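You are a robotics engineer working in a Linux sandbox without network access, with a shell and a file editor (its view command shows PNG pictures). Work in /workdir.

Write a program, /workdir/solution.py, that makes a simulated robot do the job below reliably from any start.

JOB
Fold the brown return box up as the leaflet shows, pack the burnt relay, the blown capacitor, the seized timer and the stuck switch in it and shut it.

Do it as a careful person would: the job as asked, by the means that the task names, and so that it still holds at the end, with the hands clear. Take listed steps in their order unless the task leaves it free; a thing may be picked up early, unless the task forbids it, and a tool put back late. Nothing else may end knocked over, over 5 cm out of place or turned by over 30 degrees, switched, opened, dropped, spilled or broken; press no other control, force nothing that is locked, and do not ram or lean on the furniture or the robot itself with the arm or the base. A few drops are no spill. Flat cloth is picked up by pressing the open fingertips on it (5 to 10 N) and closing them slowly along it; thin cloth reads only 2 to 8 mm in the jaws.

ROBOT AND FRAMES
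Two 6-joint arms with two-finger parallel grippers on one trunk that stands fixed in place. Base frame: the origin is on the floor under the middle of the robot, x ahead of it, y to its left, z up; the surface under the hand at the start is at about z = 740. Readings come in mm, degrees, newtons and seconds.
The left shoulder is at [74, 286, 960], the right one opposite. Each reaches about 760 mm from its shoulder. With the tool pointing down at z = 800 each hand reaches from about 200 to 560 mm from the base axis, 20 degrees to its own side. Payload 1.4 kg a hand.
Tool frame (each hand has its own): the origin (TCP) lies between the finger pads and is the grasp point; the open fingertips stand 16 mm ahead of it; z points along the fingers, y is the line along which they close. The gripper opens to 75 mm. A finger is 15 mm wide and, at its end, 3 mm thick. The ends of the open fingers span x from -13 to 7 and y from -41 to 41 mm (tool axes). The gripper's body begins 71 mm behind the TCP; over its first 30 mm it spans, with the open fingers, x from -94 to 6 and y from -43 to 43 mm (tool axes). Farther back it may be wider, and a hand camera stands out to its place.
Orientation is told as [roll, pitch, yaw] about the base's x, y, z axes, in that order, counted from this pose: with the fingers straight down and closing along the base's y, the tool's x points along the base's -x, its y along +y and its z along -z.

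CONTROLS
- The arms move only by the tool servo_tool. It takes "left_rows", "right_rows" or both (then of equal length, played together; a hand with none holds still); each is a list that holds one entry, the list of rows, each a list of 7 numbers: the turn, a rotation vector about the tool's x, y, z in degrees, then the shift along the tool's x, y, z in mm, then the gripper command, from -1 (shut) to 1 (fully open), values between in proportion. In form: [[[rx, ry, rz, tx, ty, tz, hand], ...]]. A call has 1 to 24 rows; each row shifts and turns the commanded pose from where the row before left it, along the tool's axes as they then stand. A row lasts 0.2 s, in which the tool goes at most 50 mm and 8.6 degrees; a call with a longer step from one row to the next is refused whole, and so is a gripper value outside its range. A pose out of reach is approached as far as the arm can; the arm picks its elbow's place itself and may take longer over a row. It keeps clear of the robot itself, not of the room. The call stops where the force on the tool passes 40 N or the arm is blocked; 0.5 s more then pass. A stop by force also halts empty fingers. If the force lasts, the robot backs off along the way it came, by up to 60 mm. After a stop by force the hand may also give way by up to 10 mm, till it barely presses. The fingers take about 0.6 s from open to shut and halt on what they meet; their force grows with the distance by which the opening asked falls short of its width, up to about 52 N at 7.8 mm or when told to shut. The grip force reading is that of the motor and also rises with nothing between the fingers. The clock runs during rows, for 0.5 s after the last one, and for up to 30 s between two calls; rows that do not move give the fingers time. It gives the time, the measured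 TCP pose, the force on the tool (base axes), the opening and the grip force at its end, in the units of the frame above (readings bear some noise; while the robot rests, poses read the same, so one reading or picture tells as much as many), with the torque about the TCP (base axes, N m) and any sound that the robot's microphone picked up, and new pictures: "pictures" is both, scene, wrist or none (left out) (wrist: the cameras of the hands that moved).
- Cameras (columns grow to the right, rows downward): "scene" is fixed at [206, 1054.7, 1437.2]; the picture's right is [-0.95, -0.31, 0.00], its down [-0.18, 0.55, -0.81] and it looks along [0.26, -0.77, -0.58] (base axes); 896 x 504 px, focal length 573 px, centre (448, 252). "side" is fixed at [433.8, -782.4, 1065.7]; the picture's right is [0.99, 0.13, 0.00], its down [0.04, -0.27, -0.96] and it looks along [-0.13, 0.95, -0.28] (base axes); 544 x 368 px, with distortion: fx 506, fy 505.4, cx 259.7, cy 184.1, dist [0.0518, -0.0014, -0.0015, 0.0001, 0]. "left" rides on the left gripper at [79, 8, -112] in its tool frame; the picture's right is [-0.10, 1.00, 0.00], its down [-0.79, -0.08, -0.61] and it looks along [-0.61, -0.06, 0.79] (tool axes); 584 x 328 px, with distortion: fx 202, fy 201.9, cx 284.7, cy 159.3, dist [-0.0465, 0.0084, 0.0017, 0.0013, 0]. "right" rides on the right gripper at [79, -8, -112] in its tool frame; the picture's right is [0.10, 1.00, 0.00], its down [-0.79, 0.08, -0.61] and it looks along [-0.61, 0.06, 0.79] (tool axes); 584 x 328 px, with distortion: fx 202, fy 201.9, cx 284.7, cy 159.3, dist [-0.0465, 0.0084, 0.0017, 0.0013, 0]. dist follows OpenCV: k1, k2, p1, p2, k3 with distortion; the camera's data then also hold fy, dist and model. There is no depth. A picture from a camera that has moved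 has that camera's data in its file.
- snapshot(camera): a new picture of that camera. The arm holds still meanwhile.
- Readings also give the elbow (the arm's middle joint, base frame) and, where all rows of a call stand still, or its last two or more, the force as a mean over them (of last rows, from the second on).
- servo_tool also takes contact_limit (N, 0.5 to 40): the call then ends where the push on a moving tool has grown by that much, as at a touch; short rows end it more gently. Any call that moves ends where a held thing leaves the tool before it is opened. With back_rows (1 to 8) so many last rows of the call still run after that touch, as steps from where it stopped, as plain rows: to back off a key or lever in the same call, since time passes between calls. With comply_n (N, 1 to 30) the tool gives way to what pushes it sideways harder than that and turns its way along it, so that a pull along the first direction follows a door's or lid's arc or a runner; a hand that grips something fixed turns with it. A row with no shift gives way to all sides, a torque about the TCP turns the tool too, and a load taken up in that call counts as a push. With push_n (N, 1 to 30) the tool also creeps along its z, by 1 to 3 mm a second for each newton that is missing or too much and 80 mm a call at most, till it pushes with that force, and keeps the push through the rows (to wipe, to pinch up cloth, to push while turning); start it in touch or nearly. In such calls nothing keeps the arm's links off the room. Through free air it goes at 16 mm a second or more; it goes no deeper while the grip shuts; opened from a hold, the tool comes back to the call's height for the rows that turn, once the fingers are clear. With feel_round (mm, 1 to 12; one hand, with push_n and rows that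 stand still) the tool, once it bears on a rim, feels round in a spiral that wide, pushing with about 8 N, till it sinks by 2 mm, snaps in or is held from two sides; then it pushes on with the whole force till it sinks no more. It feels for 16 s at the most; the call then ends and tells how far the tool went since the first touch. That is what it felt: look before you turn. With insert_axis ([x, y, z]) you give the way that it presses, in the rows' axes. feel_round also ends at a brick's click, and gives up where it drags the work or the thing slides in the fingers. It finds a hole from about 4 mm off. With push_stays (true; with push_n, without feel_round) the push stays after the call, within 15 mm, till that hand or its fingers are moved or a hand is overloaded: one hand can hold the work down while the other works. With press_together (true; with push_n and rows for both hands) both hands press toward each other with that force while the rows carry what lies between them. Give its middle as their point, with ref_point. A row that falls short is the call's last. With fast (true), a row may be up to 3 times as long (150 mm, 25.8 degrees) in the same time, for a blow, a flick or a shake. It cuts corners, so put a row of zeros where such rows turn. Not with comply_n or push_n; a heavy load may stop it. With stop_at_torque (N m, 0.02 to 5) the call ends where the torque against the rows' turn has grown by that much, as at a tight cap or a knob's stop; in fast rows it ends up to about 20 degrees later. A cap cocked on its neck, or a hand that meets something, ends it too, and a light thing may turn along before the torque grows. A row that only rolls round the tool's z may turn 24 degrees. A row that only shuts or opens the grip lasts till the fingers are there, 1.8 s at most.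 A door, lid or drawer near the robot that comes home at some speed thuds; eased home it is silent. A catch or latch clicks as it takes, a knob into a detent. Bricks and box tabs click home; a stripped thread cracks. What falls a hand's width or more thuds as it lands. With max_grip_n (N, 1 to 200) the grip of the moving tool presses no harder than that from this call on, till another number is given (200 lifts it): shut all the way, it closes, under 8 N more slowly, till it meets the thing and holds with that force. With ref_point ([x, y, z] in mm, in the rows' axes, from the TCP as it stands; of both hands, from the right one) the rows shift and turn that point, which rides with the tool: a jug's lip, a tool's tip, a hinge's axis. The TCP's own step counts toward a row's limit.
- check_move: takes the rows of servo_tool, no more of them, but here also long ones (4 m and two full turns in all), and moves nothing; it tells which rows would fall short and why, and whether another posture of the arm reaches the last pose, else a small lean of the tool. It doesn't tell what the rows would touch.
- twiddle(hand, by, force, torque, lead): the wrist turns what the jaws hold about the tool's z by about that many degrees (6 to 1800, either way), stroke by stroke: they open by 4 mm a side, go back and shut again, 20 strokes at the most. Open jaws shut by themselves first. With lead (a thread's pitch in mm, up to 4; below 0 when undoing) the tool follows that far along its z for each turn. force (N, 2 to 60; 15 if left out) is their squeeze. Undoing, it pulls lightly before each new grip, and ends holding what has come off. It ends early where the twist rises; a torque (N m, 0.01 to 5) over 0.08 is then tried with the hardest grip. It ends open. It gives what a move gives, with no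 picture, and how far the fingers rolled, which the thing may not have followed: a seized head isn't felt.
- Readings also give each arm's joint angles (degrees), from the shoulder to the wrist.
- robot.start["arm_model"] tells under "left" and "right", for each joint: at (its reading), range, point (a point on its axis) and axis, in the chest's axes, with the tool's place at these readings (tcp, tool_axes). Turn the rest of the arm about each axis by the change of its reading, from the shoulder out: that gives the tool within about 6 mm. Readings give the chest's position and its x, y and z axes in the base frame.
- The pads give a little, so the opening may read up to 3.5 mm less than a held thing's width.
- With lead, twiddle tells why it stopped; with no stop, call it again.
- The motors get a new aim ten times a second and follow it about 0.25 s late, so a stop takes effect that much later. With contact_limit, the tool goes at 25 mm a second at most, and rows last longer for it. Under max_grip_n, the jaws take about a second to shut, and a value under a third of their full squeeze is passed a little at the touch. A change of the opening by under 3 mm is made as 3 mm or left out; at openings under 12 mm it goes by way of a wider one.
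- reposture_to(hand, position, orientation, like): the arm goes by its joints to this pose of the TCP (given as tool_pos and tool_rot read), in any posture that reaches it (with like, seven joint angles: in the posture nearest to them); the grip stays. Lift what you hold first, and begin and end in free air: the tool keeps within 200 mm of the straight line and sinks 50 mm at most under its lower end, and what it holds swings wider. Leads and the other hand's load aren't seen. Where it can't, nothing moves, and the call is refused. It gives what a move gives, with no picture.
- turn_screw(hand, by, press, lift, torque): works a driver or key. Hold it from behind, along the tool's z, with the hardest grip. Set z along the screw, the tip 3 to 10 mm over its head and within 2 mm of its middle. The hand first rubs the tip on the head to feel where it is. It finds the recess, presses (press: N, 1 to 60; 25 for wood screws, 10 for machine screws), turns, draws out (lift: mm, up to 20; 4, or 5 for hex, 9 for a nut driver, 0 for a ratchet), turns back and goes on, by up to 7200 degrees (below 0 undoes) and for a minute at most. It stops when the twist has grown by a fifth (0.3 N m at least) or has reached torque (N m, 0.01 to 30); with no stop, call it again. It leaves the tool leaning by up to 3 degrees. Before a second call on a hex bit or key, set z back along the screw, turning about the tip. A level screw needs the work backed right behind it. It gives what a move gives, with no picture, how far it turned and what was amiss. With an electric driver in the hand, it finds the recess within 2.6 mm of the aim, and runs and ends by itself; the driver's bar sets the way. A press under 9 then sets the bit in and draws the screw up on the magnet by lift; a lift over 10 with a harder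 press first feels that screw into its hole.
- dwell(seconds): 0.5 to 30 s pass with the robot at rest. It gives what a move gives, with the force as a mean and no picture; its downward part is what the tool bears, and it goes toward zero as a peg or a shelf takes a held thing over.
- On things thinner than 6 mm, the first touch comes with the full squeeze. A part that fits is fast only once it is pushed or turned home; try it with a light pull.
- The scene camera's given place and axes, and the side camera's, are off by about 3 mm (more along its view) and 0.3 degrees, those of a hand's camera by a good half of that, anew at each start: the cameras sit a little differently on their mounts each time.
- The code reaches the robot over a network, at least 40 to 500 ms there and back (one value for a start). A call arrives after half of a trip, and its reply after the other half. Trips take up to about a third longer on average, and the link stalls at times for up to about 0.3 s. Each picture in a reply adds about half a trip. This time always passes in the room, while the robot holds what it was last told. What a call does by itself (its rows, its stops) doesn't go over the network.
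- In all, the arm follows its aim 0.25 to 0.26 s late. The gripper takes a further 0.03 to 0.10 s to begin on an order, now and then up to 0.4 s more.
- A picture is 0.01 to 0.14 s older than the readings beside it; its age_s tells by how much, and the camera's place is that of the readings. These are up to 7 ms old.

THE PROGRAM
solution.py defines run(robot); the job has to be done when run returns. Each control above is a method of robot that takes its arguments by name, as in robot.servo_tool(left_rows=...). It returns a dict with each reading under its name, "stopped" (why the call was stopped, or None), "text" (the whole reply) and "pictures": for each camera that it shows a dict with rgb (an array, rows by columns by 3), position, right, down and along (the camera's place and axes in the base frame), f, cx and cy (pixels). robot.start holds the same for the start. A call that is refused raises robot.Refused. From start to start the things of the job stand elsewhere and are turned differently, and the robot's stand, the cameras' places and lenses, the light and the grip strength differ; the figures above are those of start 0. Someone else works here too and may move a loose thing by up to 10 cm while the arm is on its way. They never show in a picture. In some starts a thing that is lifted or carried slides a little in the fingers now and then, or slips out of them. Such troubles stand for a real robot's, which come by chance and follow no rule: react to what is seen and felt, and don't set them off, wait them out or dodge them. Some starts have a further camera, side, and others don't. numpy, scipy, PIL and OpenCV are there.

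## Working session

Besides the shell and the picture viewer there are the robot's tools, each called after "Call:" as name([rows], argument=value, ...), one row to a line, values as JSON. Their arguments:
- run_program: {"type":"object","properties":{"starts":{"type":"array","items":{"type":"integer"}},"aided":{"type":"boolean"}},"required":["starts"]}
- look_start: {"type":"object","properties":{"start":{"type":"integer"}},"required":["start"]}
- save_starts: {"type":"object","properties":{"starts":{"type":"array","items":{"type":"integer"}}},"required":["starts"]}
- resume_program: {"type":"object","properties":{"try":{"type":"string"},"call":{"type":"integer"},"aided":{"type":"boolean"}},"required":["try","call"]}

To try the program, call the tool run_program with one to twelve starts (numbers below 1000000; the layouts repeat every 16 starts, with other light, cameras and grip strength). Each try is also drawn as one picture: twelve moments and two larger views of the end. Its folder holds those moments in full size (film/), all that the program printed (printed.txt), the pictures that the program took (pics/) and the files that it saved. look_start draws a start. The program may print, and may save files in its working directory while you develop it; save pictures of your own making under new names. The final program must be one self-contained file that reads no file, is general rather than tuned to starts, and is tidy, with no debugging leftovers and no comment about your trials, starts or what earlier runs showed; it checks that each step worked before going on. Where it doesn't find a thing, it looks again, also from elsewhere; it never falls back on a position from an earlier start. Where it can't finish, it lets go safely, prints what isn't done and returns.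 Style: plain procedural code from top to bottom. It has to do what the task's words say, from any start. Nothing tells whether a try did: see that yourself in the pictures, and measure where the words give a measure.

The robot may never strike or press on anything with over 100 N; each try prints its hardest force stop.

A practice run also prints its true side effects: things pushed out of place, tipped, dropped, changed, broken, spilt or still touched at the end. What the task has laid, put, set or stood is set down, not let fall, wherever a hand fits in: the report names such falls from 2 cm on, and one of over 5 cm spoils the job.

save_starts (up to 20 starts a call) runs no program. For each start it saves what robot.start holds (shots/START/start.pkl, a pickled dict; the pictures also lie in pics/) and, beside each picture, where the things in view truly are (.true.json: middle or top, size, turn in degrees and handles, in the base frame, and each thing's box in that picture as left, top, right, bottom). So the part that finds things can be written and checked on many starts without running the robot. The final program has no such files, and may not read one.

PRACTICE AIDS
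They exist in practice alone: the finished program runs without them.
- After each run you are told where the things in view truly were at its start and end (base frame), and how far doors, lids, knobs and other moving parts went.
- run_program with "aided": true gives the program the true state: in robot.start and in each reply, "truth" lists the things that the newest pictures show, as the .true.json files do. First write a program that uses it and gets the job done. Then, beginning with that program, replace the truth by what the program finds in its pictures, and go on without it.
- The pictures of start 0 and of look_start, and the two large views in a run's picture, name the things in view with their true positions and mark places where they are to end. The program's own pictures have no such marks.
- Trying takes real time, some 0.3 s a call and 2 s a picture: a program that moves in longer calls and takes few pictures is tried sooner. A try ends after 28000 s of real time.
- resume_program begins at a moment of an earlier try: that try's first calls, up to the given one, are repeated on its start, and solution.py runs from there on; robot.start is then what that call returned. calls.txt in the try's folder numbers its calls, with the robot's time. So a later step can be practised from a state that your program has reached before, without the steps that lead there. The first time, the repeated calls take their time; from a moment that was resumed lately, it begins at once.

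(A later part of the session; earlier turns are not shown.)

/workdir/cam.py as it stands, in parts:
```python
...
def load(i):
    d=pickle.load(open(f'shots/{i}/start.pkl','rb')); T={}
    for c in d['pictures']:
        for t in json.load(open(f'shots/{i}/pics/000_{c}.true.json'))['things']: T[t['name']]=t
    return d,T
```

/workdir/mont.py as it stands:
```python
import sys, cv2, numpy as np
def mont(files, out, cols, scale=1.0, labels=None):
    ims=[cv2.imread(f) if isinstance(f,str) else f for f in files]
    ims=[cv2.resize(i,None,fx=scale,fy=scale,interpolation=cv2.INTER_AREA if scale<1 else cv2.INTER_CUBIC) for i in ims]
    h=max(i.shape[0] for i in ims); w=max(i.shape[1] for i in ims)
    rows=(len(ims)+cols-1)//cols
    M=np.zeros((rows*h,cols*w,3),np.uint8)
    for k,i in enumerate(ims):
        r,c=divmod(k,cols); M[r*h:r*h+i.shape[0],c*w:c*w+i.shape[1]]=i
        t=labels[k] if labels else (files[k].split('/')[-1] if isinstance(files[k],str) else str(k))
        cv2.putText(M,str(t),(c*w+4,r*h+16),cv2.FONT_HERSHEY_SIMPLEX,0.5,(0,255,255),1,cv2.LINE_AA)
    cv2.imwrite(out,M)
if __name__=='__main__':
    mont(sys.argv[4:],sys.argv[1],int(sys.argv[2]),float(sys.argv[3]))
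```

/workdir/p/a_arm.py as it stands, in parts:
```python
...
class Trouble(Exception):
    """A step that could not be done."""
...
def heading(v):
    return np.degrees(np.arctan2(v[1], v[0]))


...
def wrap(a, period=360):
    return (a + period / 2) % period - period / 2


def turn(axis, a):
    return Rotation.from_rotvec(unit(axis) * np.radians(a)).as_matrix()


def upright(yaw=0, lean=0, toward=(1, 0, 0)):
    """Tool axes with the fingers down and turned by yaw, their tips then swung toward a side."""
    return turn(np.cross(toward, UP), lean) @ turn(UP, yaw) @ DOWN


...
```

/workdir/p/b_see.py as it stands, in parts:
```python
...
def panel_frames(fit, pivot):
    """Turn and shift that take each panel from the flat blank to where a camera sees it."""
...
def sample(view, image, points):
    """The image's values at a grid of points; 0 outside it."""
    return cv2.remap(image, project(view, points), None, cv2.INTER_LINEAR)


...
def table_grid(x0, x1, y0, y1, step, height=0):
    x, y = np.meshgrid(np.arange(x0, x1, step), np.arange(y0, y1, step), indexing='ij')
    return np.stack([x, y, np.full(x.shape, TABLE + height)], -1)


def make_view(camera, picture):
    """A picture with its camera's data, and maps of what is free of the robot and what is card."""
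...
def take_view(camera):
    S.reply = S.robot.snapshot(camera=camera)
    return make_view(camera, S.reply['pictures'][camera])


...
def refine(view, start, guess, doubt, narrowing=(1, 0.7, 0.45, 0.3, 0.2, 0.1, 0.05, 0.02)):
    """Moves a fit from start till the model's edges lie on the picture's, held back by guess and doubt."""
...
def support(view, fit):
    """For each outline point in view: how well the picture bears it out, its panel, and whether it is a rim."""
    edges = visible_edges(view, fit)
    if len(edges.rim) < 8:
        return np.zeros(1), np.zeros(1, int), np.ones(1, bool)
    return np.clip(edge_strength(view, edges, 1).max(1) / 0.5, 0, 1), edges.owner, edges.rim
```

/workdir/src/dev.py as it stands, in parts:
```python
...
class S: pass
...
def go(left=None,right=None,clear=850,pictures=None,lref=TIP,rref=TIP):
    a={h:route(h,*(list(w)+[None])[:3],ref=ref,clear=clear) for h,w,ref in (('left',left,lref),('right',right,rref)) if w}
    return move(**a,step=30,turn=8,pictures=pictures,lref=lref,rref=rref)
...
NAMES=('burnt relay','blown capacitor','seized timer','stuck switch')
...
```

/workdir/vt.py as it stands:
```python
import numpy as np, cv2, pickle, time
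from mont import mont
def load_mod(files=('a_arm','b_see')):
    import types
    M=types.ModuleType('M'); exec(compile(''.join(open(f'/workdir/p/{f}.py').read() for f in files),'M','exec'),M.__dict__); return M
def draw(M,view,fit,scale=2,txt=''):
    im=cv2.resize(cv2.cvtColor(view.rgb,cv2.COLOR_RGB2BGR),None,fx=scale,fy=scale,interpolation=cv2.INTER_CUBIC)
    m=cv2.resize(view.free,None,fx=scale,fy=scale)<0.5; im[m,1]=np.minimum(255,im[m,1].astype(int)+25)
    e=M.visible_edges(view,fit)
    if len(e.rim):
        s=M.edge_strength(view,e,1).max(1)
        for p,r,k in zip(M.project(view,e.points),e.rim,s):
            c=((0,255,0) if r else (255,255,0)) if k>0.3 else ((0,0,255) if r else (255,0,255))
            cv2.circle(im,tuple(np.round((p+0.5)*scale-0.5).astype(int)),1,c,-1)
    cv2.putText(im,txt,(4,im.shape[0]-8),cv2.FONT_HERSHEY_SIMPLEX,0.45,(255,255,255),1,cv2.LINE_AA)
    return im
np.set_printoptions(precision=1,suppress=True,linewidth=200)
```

```bash
cd /workdir && cat > p/c_look.py <<'E'


def merit(view, fit):
    good, _, rim = support(view, fit)
    return ((good - 0.4) * np.where(rim, 1, 0.6)).sum()


def believable(view, fit):
    good, _, rim = support(view, fit)
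    return good[rim].sum() > 14 and good[rim].mean() > 0.6


def search(view, fit, spin, far):
    """Fits, within spin and far of the one given, whose shadows on the table cover most card and least else."""
    cell, half = 5, 76
    x, y = fit[:2] - far - cell * half
    size = 2 * (far + cell * half) + 1
    evidence = sample(view, (2 * view.card - 1) * view.free, table_grid(x, x + size, y, y + size, cell))
    found = []
    for change in np.arange(-spin, spin + 1, 5):
        trial = fit.copy()
        trial[FOLDS] += change
        shape = np.zeros((2 * half + 1, 2 * half + 1), np.uint8)
        for panel, R, t in zip(PANELS, *panel_frames(trial, view.pivot)):
            rays = np.array(panel[4], float) @ R[:, :2].T + t - view.position
            shadow = view.position + rays * ((TABLE - view.position[2]) / np.minimum(rays[:, 2:], -20))
            cv2.fillConvexPoly(shape, np.round((shadow - fit[:3])[:, 1::-1] / cell + half).astype(np.int32), 1)
        pattern = 2.0 * shape - cv2.dilate(shape, np.ones((9, 9)))
        _, score, _, (j, i) = cv2.minMaxLoc(cv2.matchTemplate(evidence, pattern.astype(np.float32), cv2.TM_CCORR))
        trial[:2] += np.array([i, j]) * cell - far
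        found.append((score, trial))
    return [trial for _, trial in sorted(found, key=lambda item: -item[0])[:5]]


def fit_view(view, shift=8, spin=1.5, unsure=()):
    """The best fit of the box near where it is believed to be; unsure gives folds with their ranges."""
    guess = S.fit.copy()
    guess[2:6] = TABLE, 0, 0, S.twist.get(view.camera, 0)
    tilt = (4, 3, 3, 2) if view.camera in HANDS else (1, 0.01, 0.01, 0.01)
    doubt = np.r_[shift, shift, tilt, spin, np.where(S.creased[1:], 3, 0.3)]
    loose = doubt.copy()
    for name, low, high in unsure:
        loose[FOLDS + NAMES.index(name)] = min(8, (high - low) / 4)
    fit, _ = refine(view, guess, guess, loose)
    good, _, rim = support(view, fit)
    if good[rim].sum() < 0.85 * rim.sum():
        starts = [guess + np.pad(1.5 * shift * way(a)[:2], (0, len(guess) - 2)) for a in range(45, 360, 90)]
        fit = max([fit] + [refine(view, start, guess, loose)[0] for start in starts], key=lambda f: merit(view, f))
    for name, low, high in unsure:
        k = FOLDS + NAMES.index(name)
        trials = [np.r_[fit[:k], a, fit[k + 1:]] for a in (fit[k], *np.arange(low, high + 1, 4))]
        fit = max(trials, key=lambda f: merit(view, f) - 0.02 * abs(f[k] - guess[k]))
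        guess[k], doubt[k] = fit[k], 5
    return refine(view, fit, guess, doubt, (0.2, 0.1, 0.05))[0] if unsure else fit


def believe(fit):
    S.fit, S.origin, S.heading = fit, fit[:3], fit[FOLDS]
    S.U, S.V = way(S.heading - 90), way(S.heading)


def locate(view, spin=30, far=130):
    """Looks for the box farther afield in one view. Tells whether it is there."""
    before, fits = S.fit, []
    for trial in search(view, np.r_[S.fit[:2], TABLE, 0, 0, 0, S.fit[FOLDS:]], spin, far):
        S.fit = trial
        fits.append(fit_view(view, 10, 4))
    fit = max(fits, key=lambda f: merit(view, f))
    found = believable(view, fit)
    believe(fit if found else before)
    return found


def look(camera, shift=8, spin=1.5, unsure=()):
    """Takes a picture and finds the box as that camera has it. Tells whether it lay where it was believed to."""
    view = take_view(camera)
    before = S.fit
    fit = fit_view(view, shift, spin, unsure)
    if not believable(view, fit):
        if not (camera != 'scene' and locate(take_view('scene')) or locate(view)):
            find_again()
            return False
        fit = fit_view(view, 10, 2, unsure)
        if not believable(view, fit):
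            return False
    believe(fit)
    S.view = view
    if camera in HANDS:
        S.error[camera] = fit[3:6]
        S.twist[camera] += 0.5 * (fit[5] - S.twist[camera])
    return np.linalg.norm(fit[:2] - before[:2]) < 30


def find_again():
    """Looks for the box from above with each camera in turn."""
    for hand in HANDS:
        if hand not in S.busy:
            go(hand, *lookout(hand), clear=220)
            if locate(take_view(hand), 60, 200):
                return
    if not locate(take_view('scene'), 180, 250):
        raise Trouble('the box is not to be seen')


def lookout(hand, k=0):
    """A place, axes and opening from which a hand's camera sees much of the table."""
    x, y, lean = ((350, 190, 18), (430, 150, -5), (330, 330, 10))[k]
    return np.array([x, -y * SIGN[hand], TABLE + 220]), upright(0, lean, (-1, 0, 0)), 75


def at(u, v, z=0):
    return S.origin + u * S.U + v * S.V + z * UP


def in_box(point):
    return np.array([S.U, S.V, UP]) @ (point - S.origin)


def fold(name):
    return S.fit[FOLDS + NAMES.index(name)]


def expect(name, angle):
    S.fit[FOLDS + NAMES.index(name)] = angle
    S.creased[NAMES.index(name)] = True


def on_panel(name, u, v, lift=0, folds=()):
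    """Where a point of the flat blank is now, or would be with some folds at other angles."""
    fit = np.r_[S.fit[:3], 0, 0, 0, S.fit[FOLDS:]]
    for other, angle in dict(folds).items():
        fit[FOLDS + NAMES.index(other)] = angle
    R, t = panel_frames(fit, S.origin)
    return R[NAMES.index(name)] @ [u, v, lift] + t[NAMES.index(name)]


# ---------------------------------------------------------------- finding the parts and the room to work in

PARTS = {'burnt relay': (40, 32, (5, 8)),       # length, width, and the middle as told from the red label
         'blown capacitor': (47, 33, (0, 7)),
         'seized timer': (54, 44, (11, 11)),
         'stuck switch': (42, 26, (0, 0))}
PART_TOP = 20.5


def righted(view, error):
    """The view with its camera turned back by the error found for it."""
    T = Rotation.from_rotvec(np.radians(error)).as_matrix().T
    return SimpleNamespace(**{**vars(view), 'position': view.pivot + T @ (view.position - view.pivot),
                              'right': T @ view.right, 'down': T @ view.down, 'along': T @ view.along})


def redness(colour):
    red, green, blue = np.moveaxis(colour, -1, 0)
    return (red - green - np.maximum(green - blue, 0)) / (red + green + 0.15)


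def red_marks(view, x0, x1, y0, y1, height=PART_TOP):
    """Middle, direction, length and breadth of each red patch at the height of a part's top."""
    grid = table_grid(x0, x1, y0, y1, 1, height)
    red = cv2.GaussianBlur(sample(view, redness(view.colour) * view.free, grid), (0, 0), 1.5)
    count, labels, stats, _ = cv2.connectedComponentsWithStats((red > 0.055).astype(np.uint8))
    marks = []
    for k in range(1, count):
        if 50 < stats[k, 4] < 650:
            inside = labels == k
            points = grid[inside & (red > 0.4 * np.percentile(red[inside], 90))]
            spreads, axes = np.linalg.eigh(np.cov(points[:, :2].T))
            marks.append((points.mean(0), heading(axes[:, 1]), *np.sqrt(12 * np.abs(spreads[::-1]))))
    return marks


def patch(view, image, middle, yaw, xs, ys):
    x, y = np.meshgrid(xs, ys, indexing='ij')
    return sample(view, image, middle + x[..., None] * way(yaw) + y[..., None] * way(yaw + 90))


def outline_merit(view, middle, yaw, length, width):
    """How well a top of that size, lying there, is marked out by edges and free of them inside."""
    logs = np.log(patch(view, view.colour, middle, yaw, np.arange(-34, 35), np.arange(-34, 35)) + 0.08)
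    a, b, total = round(length / 2), round(width / 2), 0
    for image, a, b in ((logs, a, b), (logs.transpose(1, 0, 2), b, a)):
        steps = np.tanh(5 * np.abs(image[3:] - image[:-3]).max(2))[:, 37 - b:32 + b]
        lines = np.percentile(steps, 30, axis=1)
        total += lines[31 - a:35 - a].max() + lines[31 + a:35 + a].max() - lines[37 - a:29 + a].mean()
    return total / 4


def parts_near(view, place, far=130, height=PART_TOP):
    """The parts that a close view shows round a place: name, middle and direction of each."""
    parts = []
    for label, yaw, length, breadth in red_marks(view, place[0] - far, place[0] + far,
                                                 place[1] - far, place[1] + far, height):
        if not (17 < length < 34 and length > 1.6 * breadth):
            continue
        red, _, blue = np.median(patch(view, view.colour, label, yaw, np.arange(-16, 17), [-9, 9]), (0, 1))
        options = []
        for name, (long, wide, (dx, dy)) in PARTS.items():
            for a in yaw + np.array([0, -5, 5, 180, 175, 185]):
                middle = label + dx * way(a) + dy * way(a + 90)
                dot = redness(patch(view, view.colour, label, a, np.arange(23, 28), np.arange(18, 23))).mean() > 0.1
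                sign = {'seized timer': 2 * dot - 1, 'stuck switch': 2 * (blue - red > 0.15 * (blue + red)) - 1}
                options.append((outline_merit(view, middle, a, long, wide) + 0.6 * sign.get(name, 0), name, middle, a))
        score, name, middle, a = max(options, key=lambda option: option[0])
        if score > 0.25:
            parts.append(SimpleNamespace(name=name, place=middle * [1, 1, 0] + TABLE * UP, yaw=a, score=score))
    return sorted(parts, key=lambda part: np.linalg.norm((part.place - place)[:2]))


def spot_parts(views):
    """Rough places of the parts in distant views."""
    spots = []
    for view in views:
        for middle, _, length, _ in red_marks(view, 130, 780, S.table_end + 15, 240):
            ring = patch(view, view.colour, middle, 0, [-45, 0, 45], [-45, 0, 45]).reshape(-1, 3)
            plain = (np.ptp(ring, axis=1) < 0.2 * ring.max(1)) & (ring.min(1) > 0.2)
            if length < 40 and plain.sum() >= 3 and not by_leaflet(middle, 0):
                spots.append((np.linalg.norm(middle - view.position) / view.f, middle - PART_TOP * UP))
    places = []
    for _, place in sorted(spots, key=lambda spot: spot[0]):
        if all(np.linalg.norm(place - other) > 42 for other in places):
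            places.append(place)
    return places


def by_leaflet(point, margin):
    return (point[..., 0] > S.leaflet[0] - margin) & (point[..., 1] > S.leaflet[1] - margin)


def measure_room(views):
    """Finds the table's right end, and the leaflet's near corner by its brown drawings."""
    ends, drawings = [], []
    for view in views:
        grid = table_grid(470, 660, -560, -280, 4)
        colour, free = sample(view, view.colour, grid), sample(view, view.free, grid) > 0.99
        green = (colour[..., 1] > 1.2 * colour[..., 0]) | (colour.max(2) < 0.12)
        off = (green & free).sum(0) > np.maximum(12, 0.7 * free.sum(0))
        if off.any():
            ends.append(grid[0, off, 1].max())
        grid = table_grid(420, 800, 150, 640, 4)
        u, v = (grid - S.origin) @ S.U, (grid - S.origin) @ S.V
        brown = (sample(view, view.card * view.free, grid) > 0.8) & ((np.abs(u) > 170) | (np.abs(v - 70) > 285))
        brown = cv2.erode(brown.astype(np.uint8), np.ones((5, 5))) > 0
        drawings += list(grid[brown])
    S.table_end = np.median(ends) if ends else -380
    S.leaflet = np.min(drawings, 0)[:2] - [45, 45] if drawings else np.array([760, 600])
E
cat > t5.py <<'E'
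from vt import *; from cam import load
import sys
M=load_mod(('a_arm','b_see','c_look')); S=M.S; N=('burnt relay','blown capacitor','seized timer','stuck switch')
for i in map(int,sys.argv[1:]):
    d,T=load(i); S.reply=d; b=T['brown return box']; t=time.time()
    S.twist={'left':0,'right':0}; S.creased=np.zeros(15,bool); S.fit=np.r_[430,130,740,np.zeros(18)]
    V={c:M.make_view(c,d['pictures'][c]) for c in ('scene','left','right')}
    ok=M.locate(V['scene'],180,230); e=(S.fit[:2]-b['centre'][:2],M.wrap(S.heading-90-b['yaw']))
    views=[V['scene']]
    for h in M.HANDS:
        f=M.fit_view(V[h],10,0.5)
        if M.believable(V[h],f): views.append(M.righted(V[h],f[3:6]))
    M.measure_room(views); P=M.spot_parts(views); t=time.time()-t
    tr=np.array([T[n]['centre'][:2] for n in N])
    D=np.linalg.norm(np.array(P)[:,None,:2]-tr,axis=2)
    print(i,ok,e[0],'%.1f'%e[1],len(views),'end',S.table_end,'leaf',S.leaflet,'n',len(P),D.min(0),[p[:2] for p,k in zip(P,D.min(1)) if k>30],'%.1fs'%t)
    out=[]
    for v in views[1:]:
        for p in M.parts_near(v,np.array([400,-80,740]),300):
            k=np.linalg.norm(tr-p.place[:2],axis=1).argmin(); out.append('%s%s %.0f %.0f %.2f'%(p.name.split()[1][:3],'' if p.name==N[k] else '!'+N[k],np.linalg.norm(tr[k]-p.place[:2]),M.wrap(p.yaw-T[N[k]]['yaw'],180 if k==3 else 360),p.score))
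    print('     ',' | '.join(out))
E
python3 t5.py $(seq 0 15)
```

```text
0 True [ 5.6 -7.4] -0.5 3 end -558.0 leaf [531. 129.] n 4 [ 8.6  5.4 14.1 19.7] [] 1.5s
      rel 16 1 0.82 | cap 13 0 0.48 | swi 20 -3 1.39 | rel 2 0 0.80 | cap 3 0 0.49
1 True [ 0.5 -2. ] -0.3 3 end -546.0 leaf [735. 289.] n 7 [ 9.7  2.  14.9  6.4] [array([234.4, 236.9]), array([ 310.1, -526.4]), array([ 567.3, -515.5])] 1.4s
      swi 18 -0 1.27 | cap 15 1 0.41 | cap!burnt relay 5 -1 0.66 | swi 6 4 1.26 | cap 5 3 0.35
2 True [2.4 0.4] 0.5 3 end -506.0 leaf [459. 221.] n 5 [ 7.9  4.6 14.4  6.7] [array([ 721.6, -451.8])] 2.2s
      cap 8 -4 0.28 | swi 7 -2 1.20 | rel 4 3 0.77 | cap 3 -1 0.47 | swi 7 -3 1.31
3 True [-5.5  4.6] -0.4 3 end -460.0 leaf [671. 405.] n 4 [ 5.  11.9 15.2 14. ] [] 2.3s
      rel 6 2 0.72 | cap 6 3 0.42 | tim 9 3 1.00 | rel!blown capacitor 4 -6 0.35 | tim 9 2 1.30 | swi 14 -3 1.02
4 True [-6.4 -3. ] 0.2 3 end -380 leaf [483. 221.] n 4 [ 8.7  6.7 16.1  4.2] [] 1.0s
      cap 5 2 0.57 | swi 4 -0 1.19 | rel 5 5 0.84 | tim 2 4 1.20 | cap 2 -1 0.48 | tim 2 5 1.22
5 True [4.3 3.8] 0.6 3 end -412.0 leaf [539. 321.] n 3 [220.5  14.5   9.8  14.5] [] 1.0s
      cap 11 -175 0.37 | swi 6 4 1.33 | tim 6 -0 1.45 | cap 11 0 0.52 | swi 14 2 1.33 | tim 15 1 1.42
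6 True [-8.   4.1] 0.3 3 end -446.0 leaf [471. 253.] n 6 [11.3 10.6 12.6  4.1] [array([ 536.6, -385.1]), array([ 592.4, -383.9])] 1.6s
      tim 11 3 1.24 | cap 8 3 0.41 | swi 3 -3 1.38 | swi 4 1 1.30 | rel 3 1 0.83
7 True [  6.9 -11.9] -0.4 3 end -468.0 leaf [535. 129.] n 4 [ 6.1 13.2 16.9  5.1] [] 1.0s
      cap 12 -4 0.31 | tim 9 4 1.42 | rel 6 -2 0.82 | cap 6 3 0.45 | tim 4 4 1.31 | swi 5 -0 1.43
8 True [-1.7  1.2] -0.5 3 end -504.0 leaf [483. 209.] n 5 [ 5.3  9.  16.   3.2] [array([ 560.7, -448.9])] 0.9s
      cap 2 -1 0.74 | tim 2 2 1.40 | swi 5 5 1.38 | cap!burnt relay 4 1 0.68 | cap 3 -0 0.58 | tim 1 1 1.47 | swi 3 4 0.95
9 True [ 1.7 -5.9] -0.6 3 end -420.0 leaf [523. 341.] n 3 [156.1  21.6   5.6   7.2] [] 1.9s
      swi 9 3 1.37 | cap 10 -2 0.38 | tim 3 -1 1.45 | swi 7 -2 1.35 | tim 2 4 1.15
10 True [ 3.5 -4.9] -0.3 3 end -506.0 leaf [635. 325.] n 4 [13.3 14.2 13.5 16.8] [] 2.3s
      tim 5 3 1.26 | cap 8 -2 0.42 | rel 7 77 0.32 | cap 7 0 0.62 | swi 8 -2 1.15
11 True [ 0.9 -1.4] 0.3 3 end -468.0 leaf [515. 225.] n 6 [11.3  7.2  8.8  1.2] [array([ 744.2, -423.4]), array([ 383.1, -420. ])] 1.3s
      swi 6 -1 1.33 | rel!blown capacitor 12 -3 0.35 | tim 9 4 1.32 | rel 5 -1 0.85 | swi 1 2 1.34 | tim 7 5 1.26 | rel 3 2 0.62
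12 True [-9.8  5. ] -0.5 3 end -548.0 leaf [515. 217.] n 6 [ 8.9  8.5 19.2  6.4] [array([ 591.6, -508.4]), array([ 668.9, -507.7])] 1.0s
      rel 4 1 0.80 | swi 5 3 1.34 | tim 4 -1 1.26 | cap 2 -2 0.40 | cap!burnt relay 2 -3 0.79 | swi 6 0 1.32 | tim 5 4 1.39 | cap 3 -2 0.60
13 True [-5.6  3.6] -0.4 3 end -536.0 leaf [451. 237.] n 8 [10.2  6.1 18.2  6.7] [array([ 430.2, -188.7]), array([ 503.6, -499. ]), array([ 545.8, -499.1]), array([ 605. , -499.9])] 2.1s
      swi 18 -1 1.24 | cap 13 3 0.34 | rel 1 -0 0.86 | tim 4 0 1.42 | cap 2 0 0.67
14 True [-6.7 -0.9] 0.3 3 end -400.0 leaf [647. 477.] n 6 [109.   11.9  16.1   8.5] [array([175.5, 151.2]), array([ 225.1, -373.4]), array([ 678.1, -345.2])] 1.2s
      swi 7 -1 1.36 | cap 1 4 0.60 | tim 1 4 1.33 | swi 8 0 1.28 | cap 7 5 0.38
15 True [ 8.9 -1.4] 0.1 3 end -432.0 leaf [743. 509.] n 4 [19.9 14.7 17.2  6.4] [] 2.2s
      swi 12 2 1.34 | cap!burnt relay 25 41 0.26 | tim 11 0 1.14 | rel!stuck switch 269 17 0.31 | swi 7 -4 1.33
```

```bash
cd /workdir; ls; ls p src runs | head -120; cat p/a_arm.py
```

```text
cam.py
gview.py
kin.py
mock.py
mont.py
p
pics
runs
shots
solution.py
src
start0
t1.py
t2.py
t3.py
t4.py
t5.py
v
vt.py
p:
a_arm.py
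b_see.py
c_look.py

runs:
002_start0
003_start4
004_start4
005_start4
006_start4
007_start4
008_start4
009_start4
010_start4
011_start8
012_start8
013_start8
014_start8
015_start8
016_start8
017_start8
018_start8
019_start8
020_start8
021_start8
022_start8
023_start8
024_start8
025_start8
026_start8
027_start8
028_start8
029_start8
030_start8
031_start8
032_start8
033_start8
034_start8
035_start8
036_start8
037_start8
038_start8
039_start8
040_start8
041_start24
041_start40
041_start56
041_start8
042_start8
043_start8
044_start8
045_start8
046_start8

src:
dev.py
e1.py
e10.py
e2.py
e3.py
e4.py
e5.py
e6.py
e7.py
e8.py
e9.py
fold.py
"""Folds the return box as its leaflet shows, packs the four failed parts and shuts it.

Lengths are in mm, angles in degrees, forces in N. Points of the box are told as (u, v, z):
u across it to the right, v from the middle of its floor toward the lid, z up from the table.
"""
from types import SimpleNamespace

import cv2
import numpy as np
from scipy.spatial.transform import Rotation

TABLE = 740.0
UP = np.array([0.0, 0.0, 1.0])
HANDS = ('left', 'right')
SIGN = {'left': -1, 'right': 1}
OTHER = {'left': 'right', 'right': 'left'}
DOWN = np.diag([-1.0, 1.0, -1.0])       # tool axes with the fingers straight down
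TIP = np.array([0.0, 0.0, 16.0])        # the shut fingertips, in tool axes
STIFFNESS = np.array([80, 80, 80, 10, 10, 10.0])        # of the joints, N m per radian
LIMITS = np.array([[-148, 173], [-88, 118], [2, 175], [-88, 88], [2, 178], [-118, 118.0]])
EASY = LIMITS + np.array([[6, -6], [6, -6], [40, -8], [4, -4], [6, -6], [5, -5]])

S = SimpleNamespace()       # all that the program knows at the moment


class Trouble(Exception):
    """A step that could not be done."""


# ---------------------------------------------------------------- geometry

def unit(v):
    v = np.asarray(v, float)
    return v / np.linalg.norm(v, axis=-1, keepdims=True)


def cos(a):
    return np.cos(np.radians(a))


def sin(a):
    return np.sin(np.radians(a))


def heading(v):
    return np.degrees(np.arctan2(v[1], v[0]))


def way(a):
    return np.array([cos(a), sin(a), 0.0])


def wrap(a, period=360):
    return (a + period / 2) % period - period / 2


def turn(axis, a):
    return Rotation.from_rotvec(unit(axis) * np.radians(a)).as_matrix()


def upright(yaw=0, lean=0, toward=(1, 0, 0)):
    """Tool axes with the fingers down and turned by yaw, their tips then swung toward a side."""
    return turn(np.cross(toward, UP), lean) @ turn(UP, yaw) @ DOWN


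def shoulder(hand):
    return np.array([60.0, -300.0 * SIGN[hand], TABLE])


def across(hand, place, line, lean=0, toward=None):
    """Tool axes with the jaws closing along a line, the tips swung against it by lean."""
    facing = heading(place - shoulder(hand))
    yaw = facing + wrap(heading(line) - 90 - facing, 180)
    return upright(yaw, lean, -line if toward is None else toward)


# ---------------------------------------------------------------- the arms

def arm_pose(hand, q):
    """TCP, tool axes, and a point and the axis of each joint, at the joint angles q."""
    s = SIGN[hand]
    points = np.array([[60, 0, 919], [80, 0, 960], [80, 0, 1224], [325, 0, 1284], [365, 0, 1210],
                       [325, 0, 1174.7], [280.8, 0, 1043.7]]) - [0, 300 * s, 0]
    axes = np.array([[0, 0, s], [0, 1, 0], [0, 1, 0], [0, 1, 0], [-s, 0, 0], [0, 0, -s]], float)
    turns = Rotation.from_rotvec(axes * np.radians(q - [0, 0, 90, 90, 90, 0])[:, None]).as_matrix()
    R, t, at, along = np.eye(3), np.zeros(3), [], []
    for point, axis, T in zip(points, axes, turns):
        at.append(R @ point + t)
        along.append(R @ axis)
        R, t = R @ T, t + R @ (point - T @ point)
    return R @ points[6] + t, R @ DOWN, np.array(at), np.array(along)


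def joints(hand):
    return np.array(S.reply[hand + '_joint angles'], float)[[0, 1, 3, 4, 5, 6]]


def converge(hand, tcp, R, q):
    """Joint angles near q for a pose, and by how much they miss it."""
    q = np.array(q, float)
    for _ in range(40):
        p, Q, at, along = arm_pose(hand, q)
        miss = np.r_[tcp - p, 200 * Rotation.from_matrix(R @ Q.T).as_rotvec()]
        if np.linalg.norm(miss) < 0.05:
            break
        J = np.vstack([np.cross(along, p - at).T, 200 * along.T])
        step = np.degrees(np.linalg.solve(J.T @ J + 50 * np.eye(6), J.T @ miss))
        q = np.clip(q + step * min(1, 20 / np.abs(step).max()), *LIMITS.T)
    return q, np.linalg.norm(miss)


def posture(hand, place, R, ref=TIP):
    """Joint angles that put the tool's point ref at a place, and by how much they miss it."""
    facing = heading(place - shoulder(hand))
    roll = np.clip(wrap(facing - heading(R[:, 1]) + 90) * SIGN[hand], -110, 110)
    return converge(hand, place - R @ ref, R, [facing * SIGN[hand], 20, 90, 70, 90, roll])


def reaches(hand, place, R, ref=TIP):
    q, miss = posture(hand, np.asarray(place, float), R, ref)
    return miss < 0.5 and np.all(q > EASY[:, 0]) and np.all(q < EASY[:, 1])


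def swing_to_reach(hand, axis, poses, ref=TIP, most=40):
    """The least turn about an axis that lets the arm reach all the poses."""
    for a in sorted(range(-most, most + 1, 5), key=abs):
        T = turn(axis, a)
        if all(reaches(hand, place, T @ R, ref) for place, R in poses):
            return T
    raise Trouble('the %s hand cannot reach its work' % hand)


def read_pose(hand):
    R = Rotation.from_euler('xyz', S.reply[hand + '_tool_rot'], degrees=True).as_matrix() @ DOWN
    return np.array(S.reply[hand + '_tool_pos'], float), R


def tip(hand, ref=TIP):
    p, R = read_pose(hand)
    return p + R @ ref


def aim(hand, ref=TIP):
    p, R = S.command[hand]
    return p + R @ ref


def force(hand):
    return np.array(S.reply[hand + '_force'], float)


def opening(hand):
    return S.reply[hand + '_opening']


def pad(R, side, gap):
    """The end of the finger that lies toward a side, in tool axes, with the jaws open by gap."""
    return TIP + [0, np.sign(R[:, 1] @ side) * gap / 2, 0]


def to(place, R=None, gap=None, rows=0):
    """A waypoint; what is None stays as it is."""
    return place, R, gap, rows


def pressing(hand, place, R, F, ref=TIP, gap=None, rows=0):
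    """The waypoint that makes the soft arm press with the force F while it rests at a place."""
    q, _ = posture(hand, place, R, ref)
    p0, Q0, at, along = arm_pose(hand, q)
    p, Q, _, _ = arm_pose(hand, q + np.degrees(np.cross(along, place - at) @ F / 1000 / STIFFNESS))
    return to(place + p + Q @ ref - p0 - Q0 @ ref, Q @ Q0.T @ R, gap, rows)


def spread(hand, path, ref, step, swing):
    """Poses of the TCP and openings, one for each row, along the waypoints of the point ref."""
    (p, R), gap = S.command[hand], S.gap[hand]
    poses = []
    for place, Q, new_gap, rows in path:
        start = p + R @ ref
        place = start if place is None else np.asarray(place, float)
        new_gap = gap if new_gap is None else new_gap
        twist = Rotation.from_matrix(R.T @ (R if Q is None else Q)).as_rotvec()
        far, angle = np.linalg.norm(place - start), np.degrees(np.linalg.norm(twist))
        n = int(max(rows - 1, far / step - 0.01, angle / swing, (far + angle) / 48, 0)) + 1
        for k in np.arange(1, n + 1) / n:
            Rk = R @ Rotation.from_rotvec(twist * k).as_matrix()
            poses.append((start + (place - start) * k - Rk @ ref, Rk, gap + (new_gap - gap) * k))
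        p, R, gap = poses[-1]
    return poses


def play(plans, **options):
    """Sends the poses of one hand or both as rows. Tells whether they all ran."""
    total = max(map(len, plans.values()))
    S.heard = ''
    for first in range(0, total, 24):
        rows = {}
        for hand, poses in plans.items():
            rows[hand + '_rows'] = [[]]
            for k in range(first, min(first + 24, total)):
                (p, R), (q, Q, gap) = S.command[hand], poses[min(k, len(poses) - 1)]
                twist = np.degrees(Rotation.from_matrix(R.T @ Q).as_rotvec())
                row = [*twist, *(R.T @ (q - p)), np.clip(gap / 37.5 - 1, -1, 1)]
                rows[hand + '_rows'][0].append([float(x) for x in row])
                S.command[hand], S.gap[hand] = (q, Q), gap
        S.reply = S.robot.servo_tool(**rows, **options)
        S.heard += S.reply['text']
        for hand in plans:
            if S.reply['stopped'] or hand + ' hand out of reach' in S.reply['text']:
                S.command[hand] = read_pose(hand)
        if S.reply['stopped']:
            return False
    return True


def move(hand, path, ref=TIP, step=25, swing=8, **options):
    return play({hand: spread(hand, path, ref, step, swing)}, **options)


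def route(hand, place, R, gap=None, ref=TIP, clear=100):
    """Waypoints up to a clear height, over by the joints, and down to a place."""
    start, Q = aim(hand, ref), S.command[hand][1]
    a, b = (p + UP * max(0, TABLE + clear - p[2]) for p in (start, np.asarray(place, float)))
    qa, _ = converge(hand, a - Q @ ref, Q, joints(hand))
    qb, miss = posture(hand, b, R, ref)
    if miss > 2:
        raise Trouble('the %s hand cannot reach its work' % hand)
    path = [to(a)] if a[2] > start[2] + 1 else []
    n = int(np.abs(qb - qa).max() / 7) + 1
    for k in range(1, n):
        p, Q, _, _ = arm_pose(hand, qa + (qb - qa) * k / n)
        p = p + Q @ ref
        path.append(to([p[0], p[1], np.clip(p[2], min(a[2], b[2]), max(a[2], b[2]) + 30)], Q))
    return path + [to(b, R, gap)] + ([to(place)] if b[2] > place[2] + 1 else [])


def go(hand, place, R, gap=None, ref=TIP, clear=100):
    """Takes a hand through free air to a place."""
    for _ in range(2):
        if move(hand, route(hand, place, R, gap, ref, clear), ref, step=40, swing=8.4):
            return
    raise Trouble('the %s hand was stopped on its way' % hand)


def go_both(left, right, clear=100):
    """Takes both hands through free air, each to its (place, axes, opening)."""
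    for _ in range(2):
        if play({hand: spread(hand, route(hand, *goal, clear=clear), TIP, 40, 8.4)
                 for hand, goal in zip(HANDS, (left, right))}):
            return
    raise Trouble('the hands were stopped on their way')


def lag(hand, ref=TIP):
    """How far the command is ahead of where the hand has got to."""
    return aim(hand, ref) - tip(hand, ref)
```

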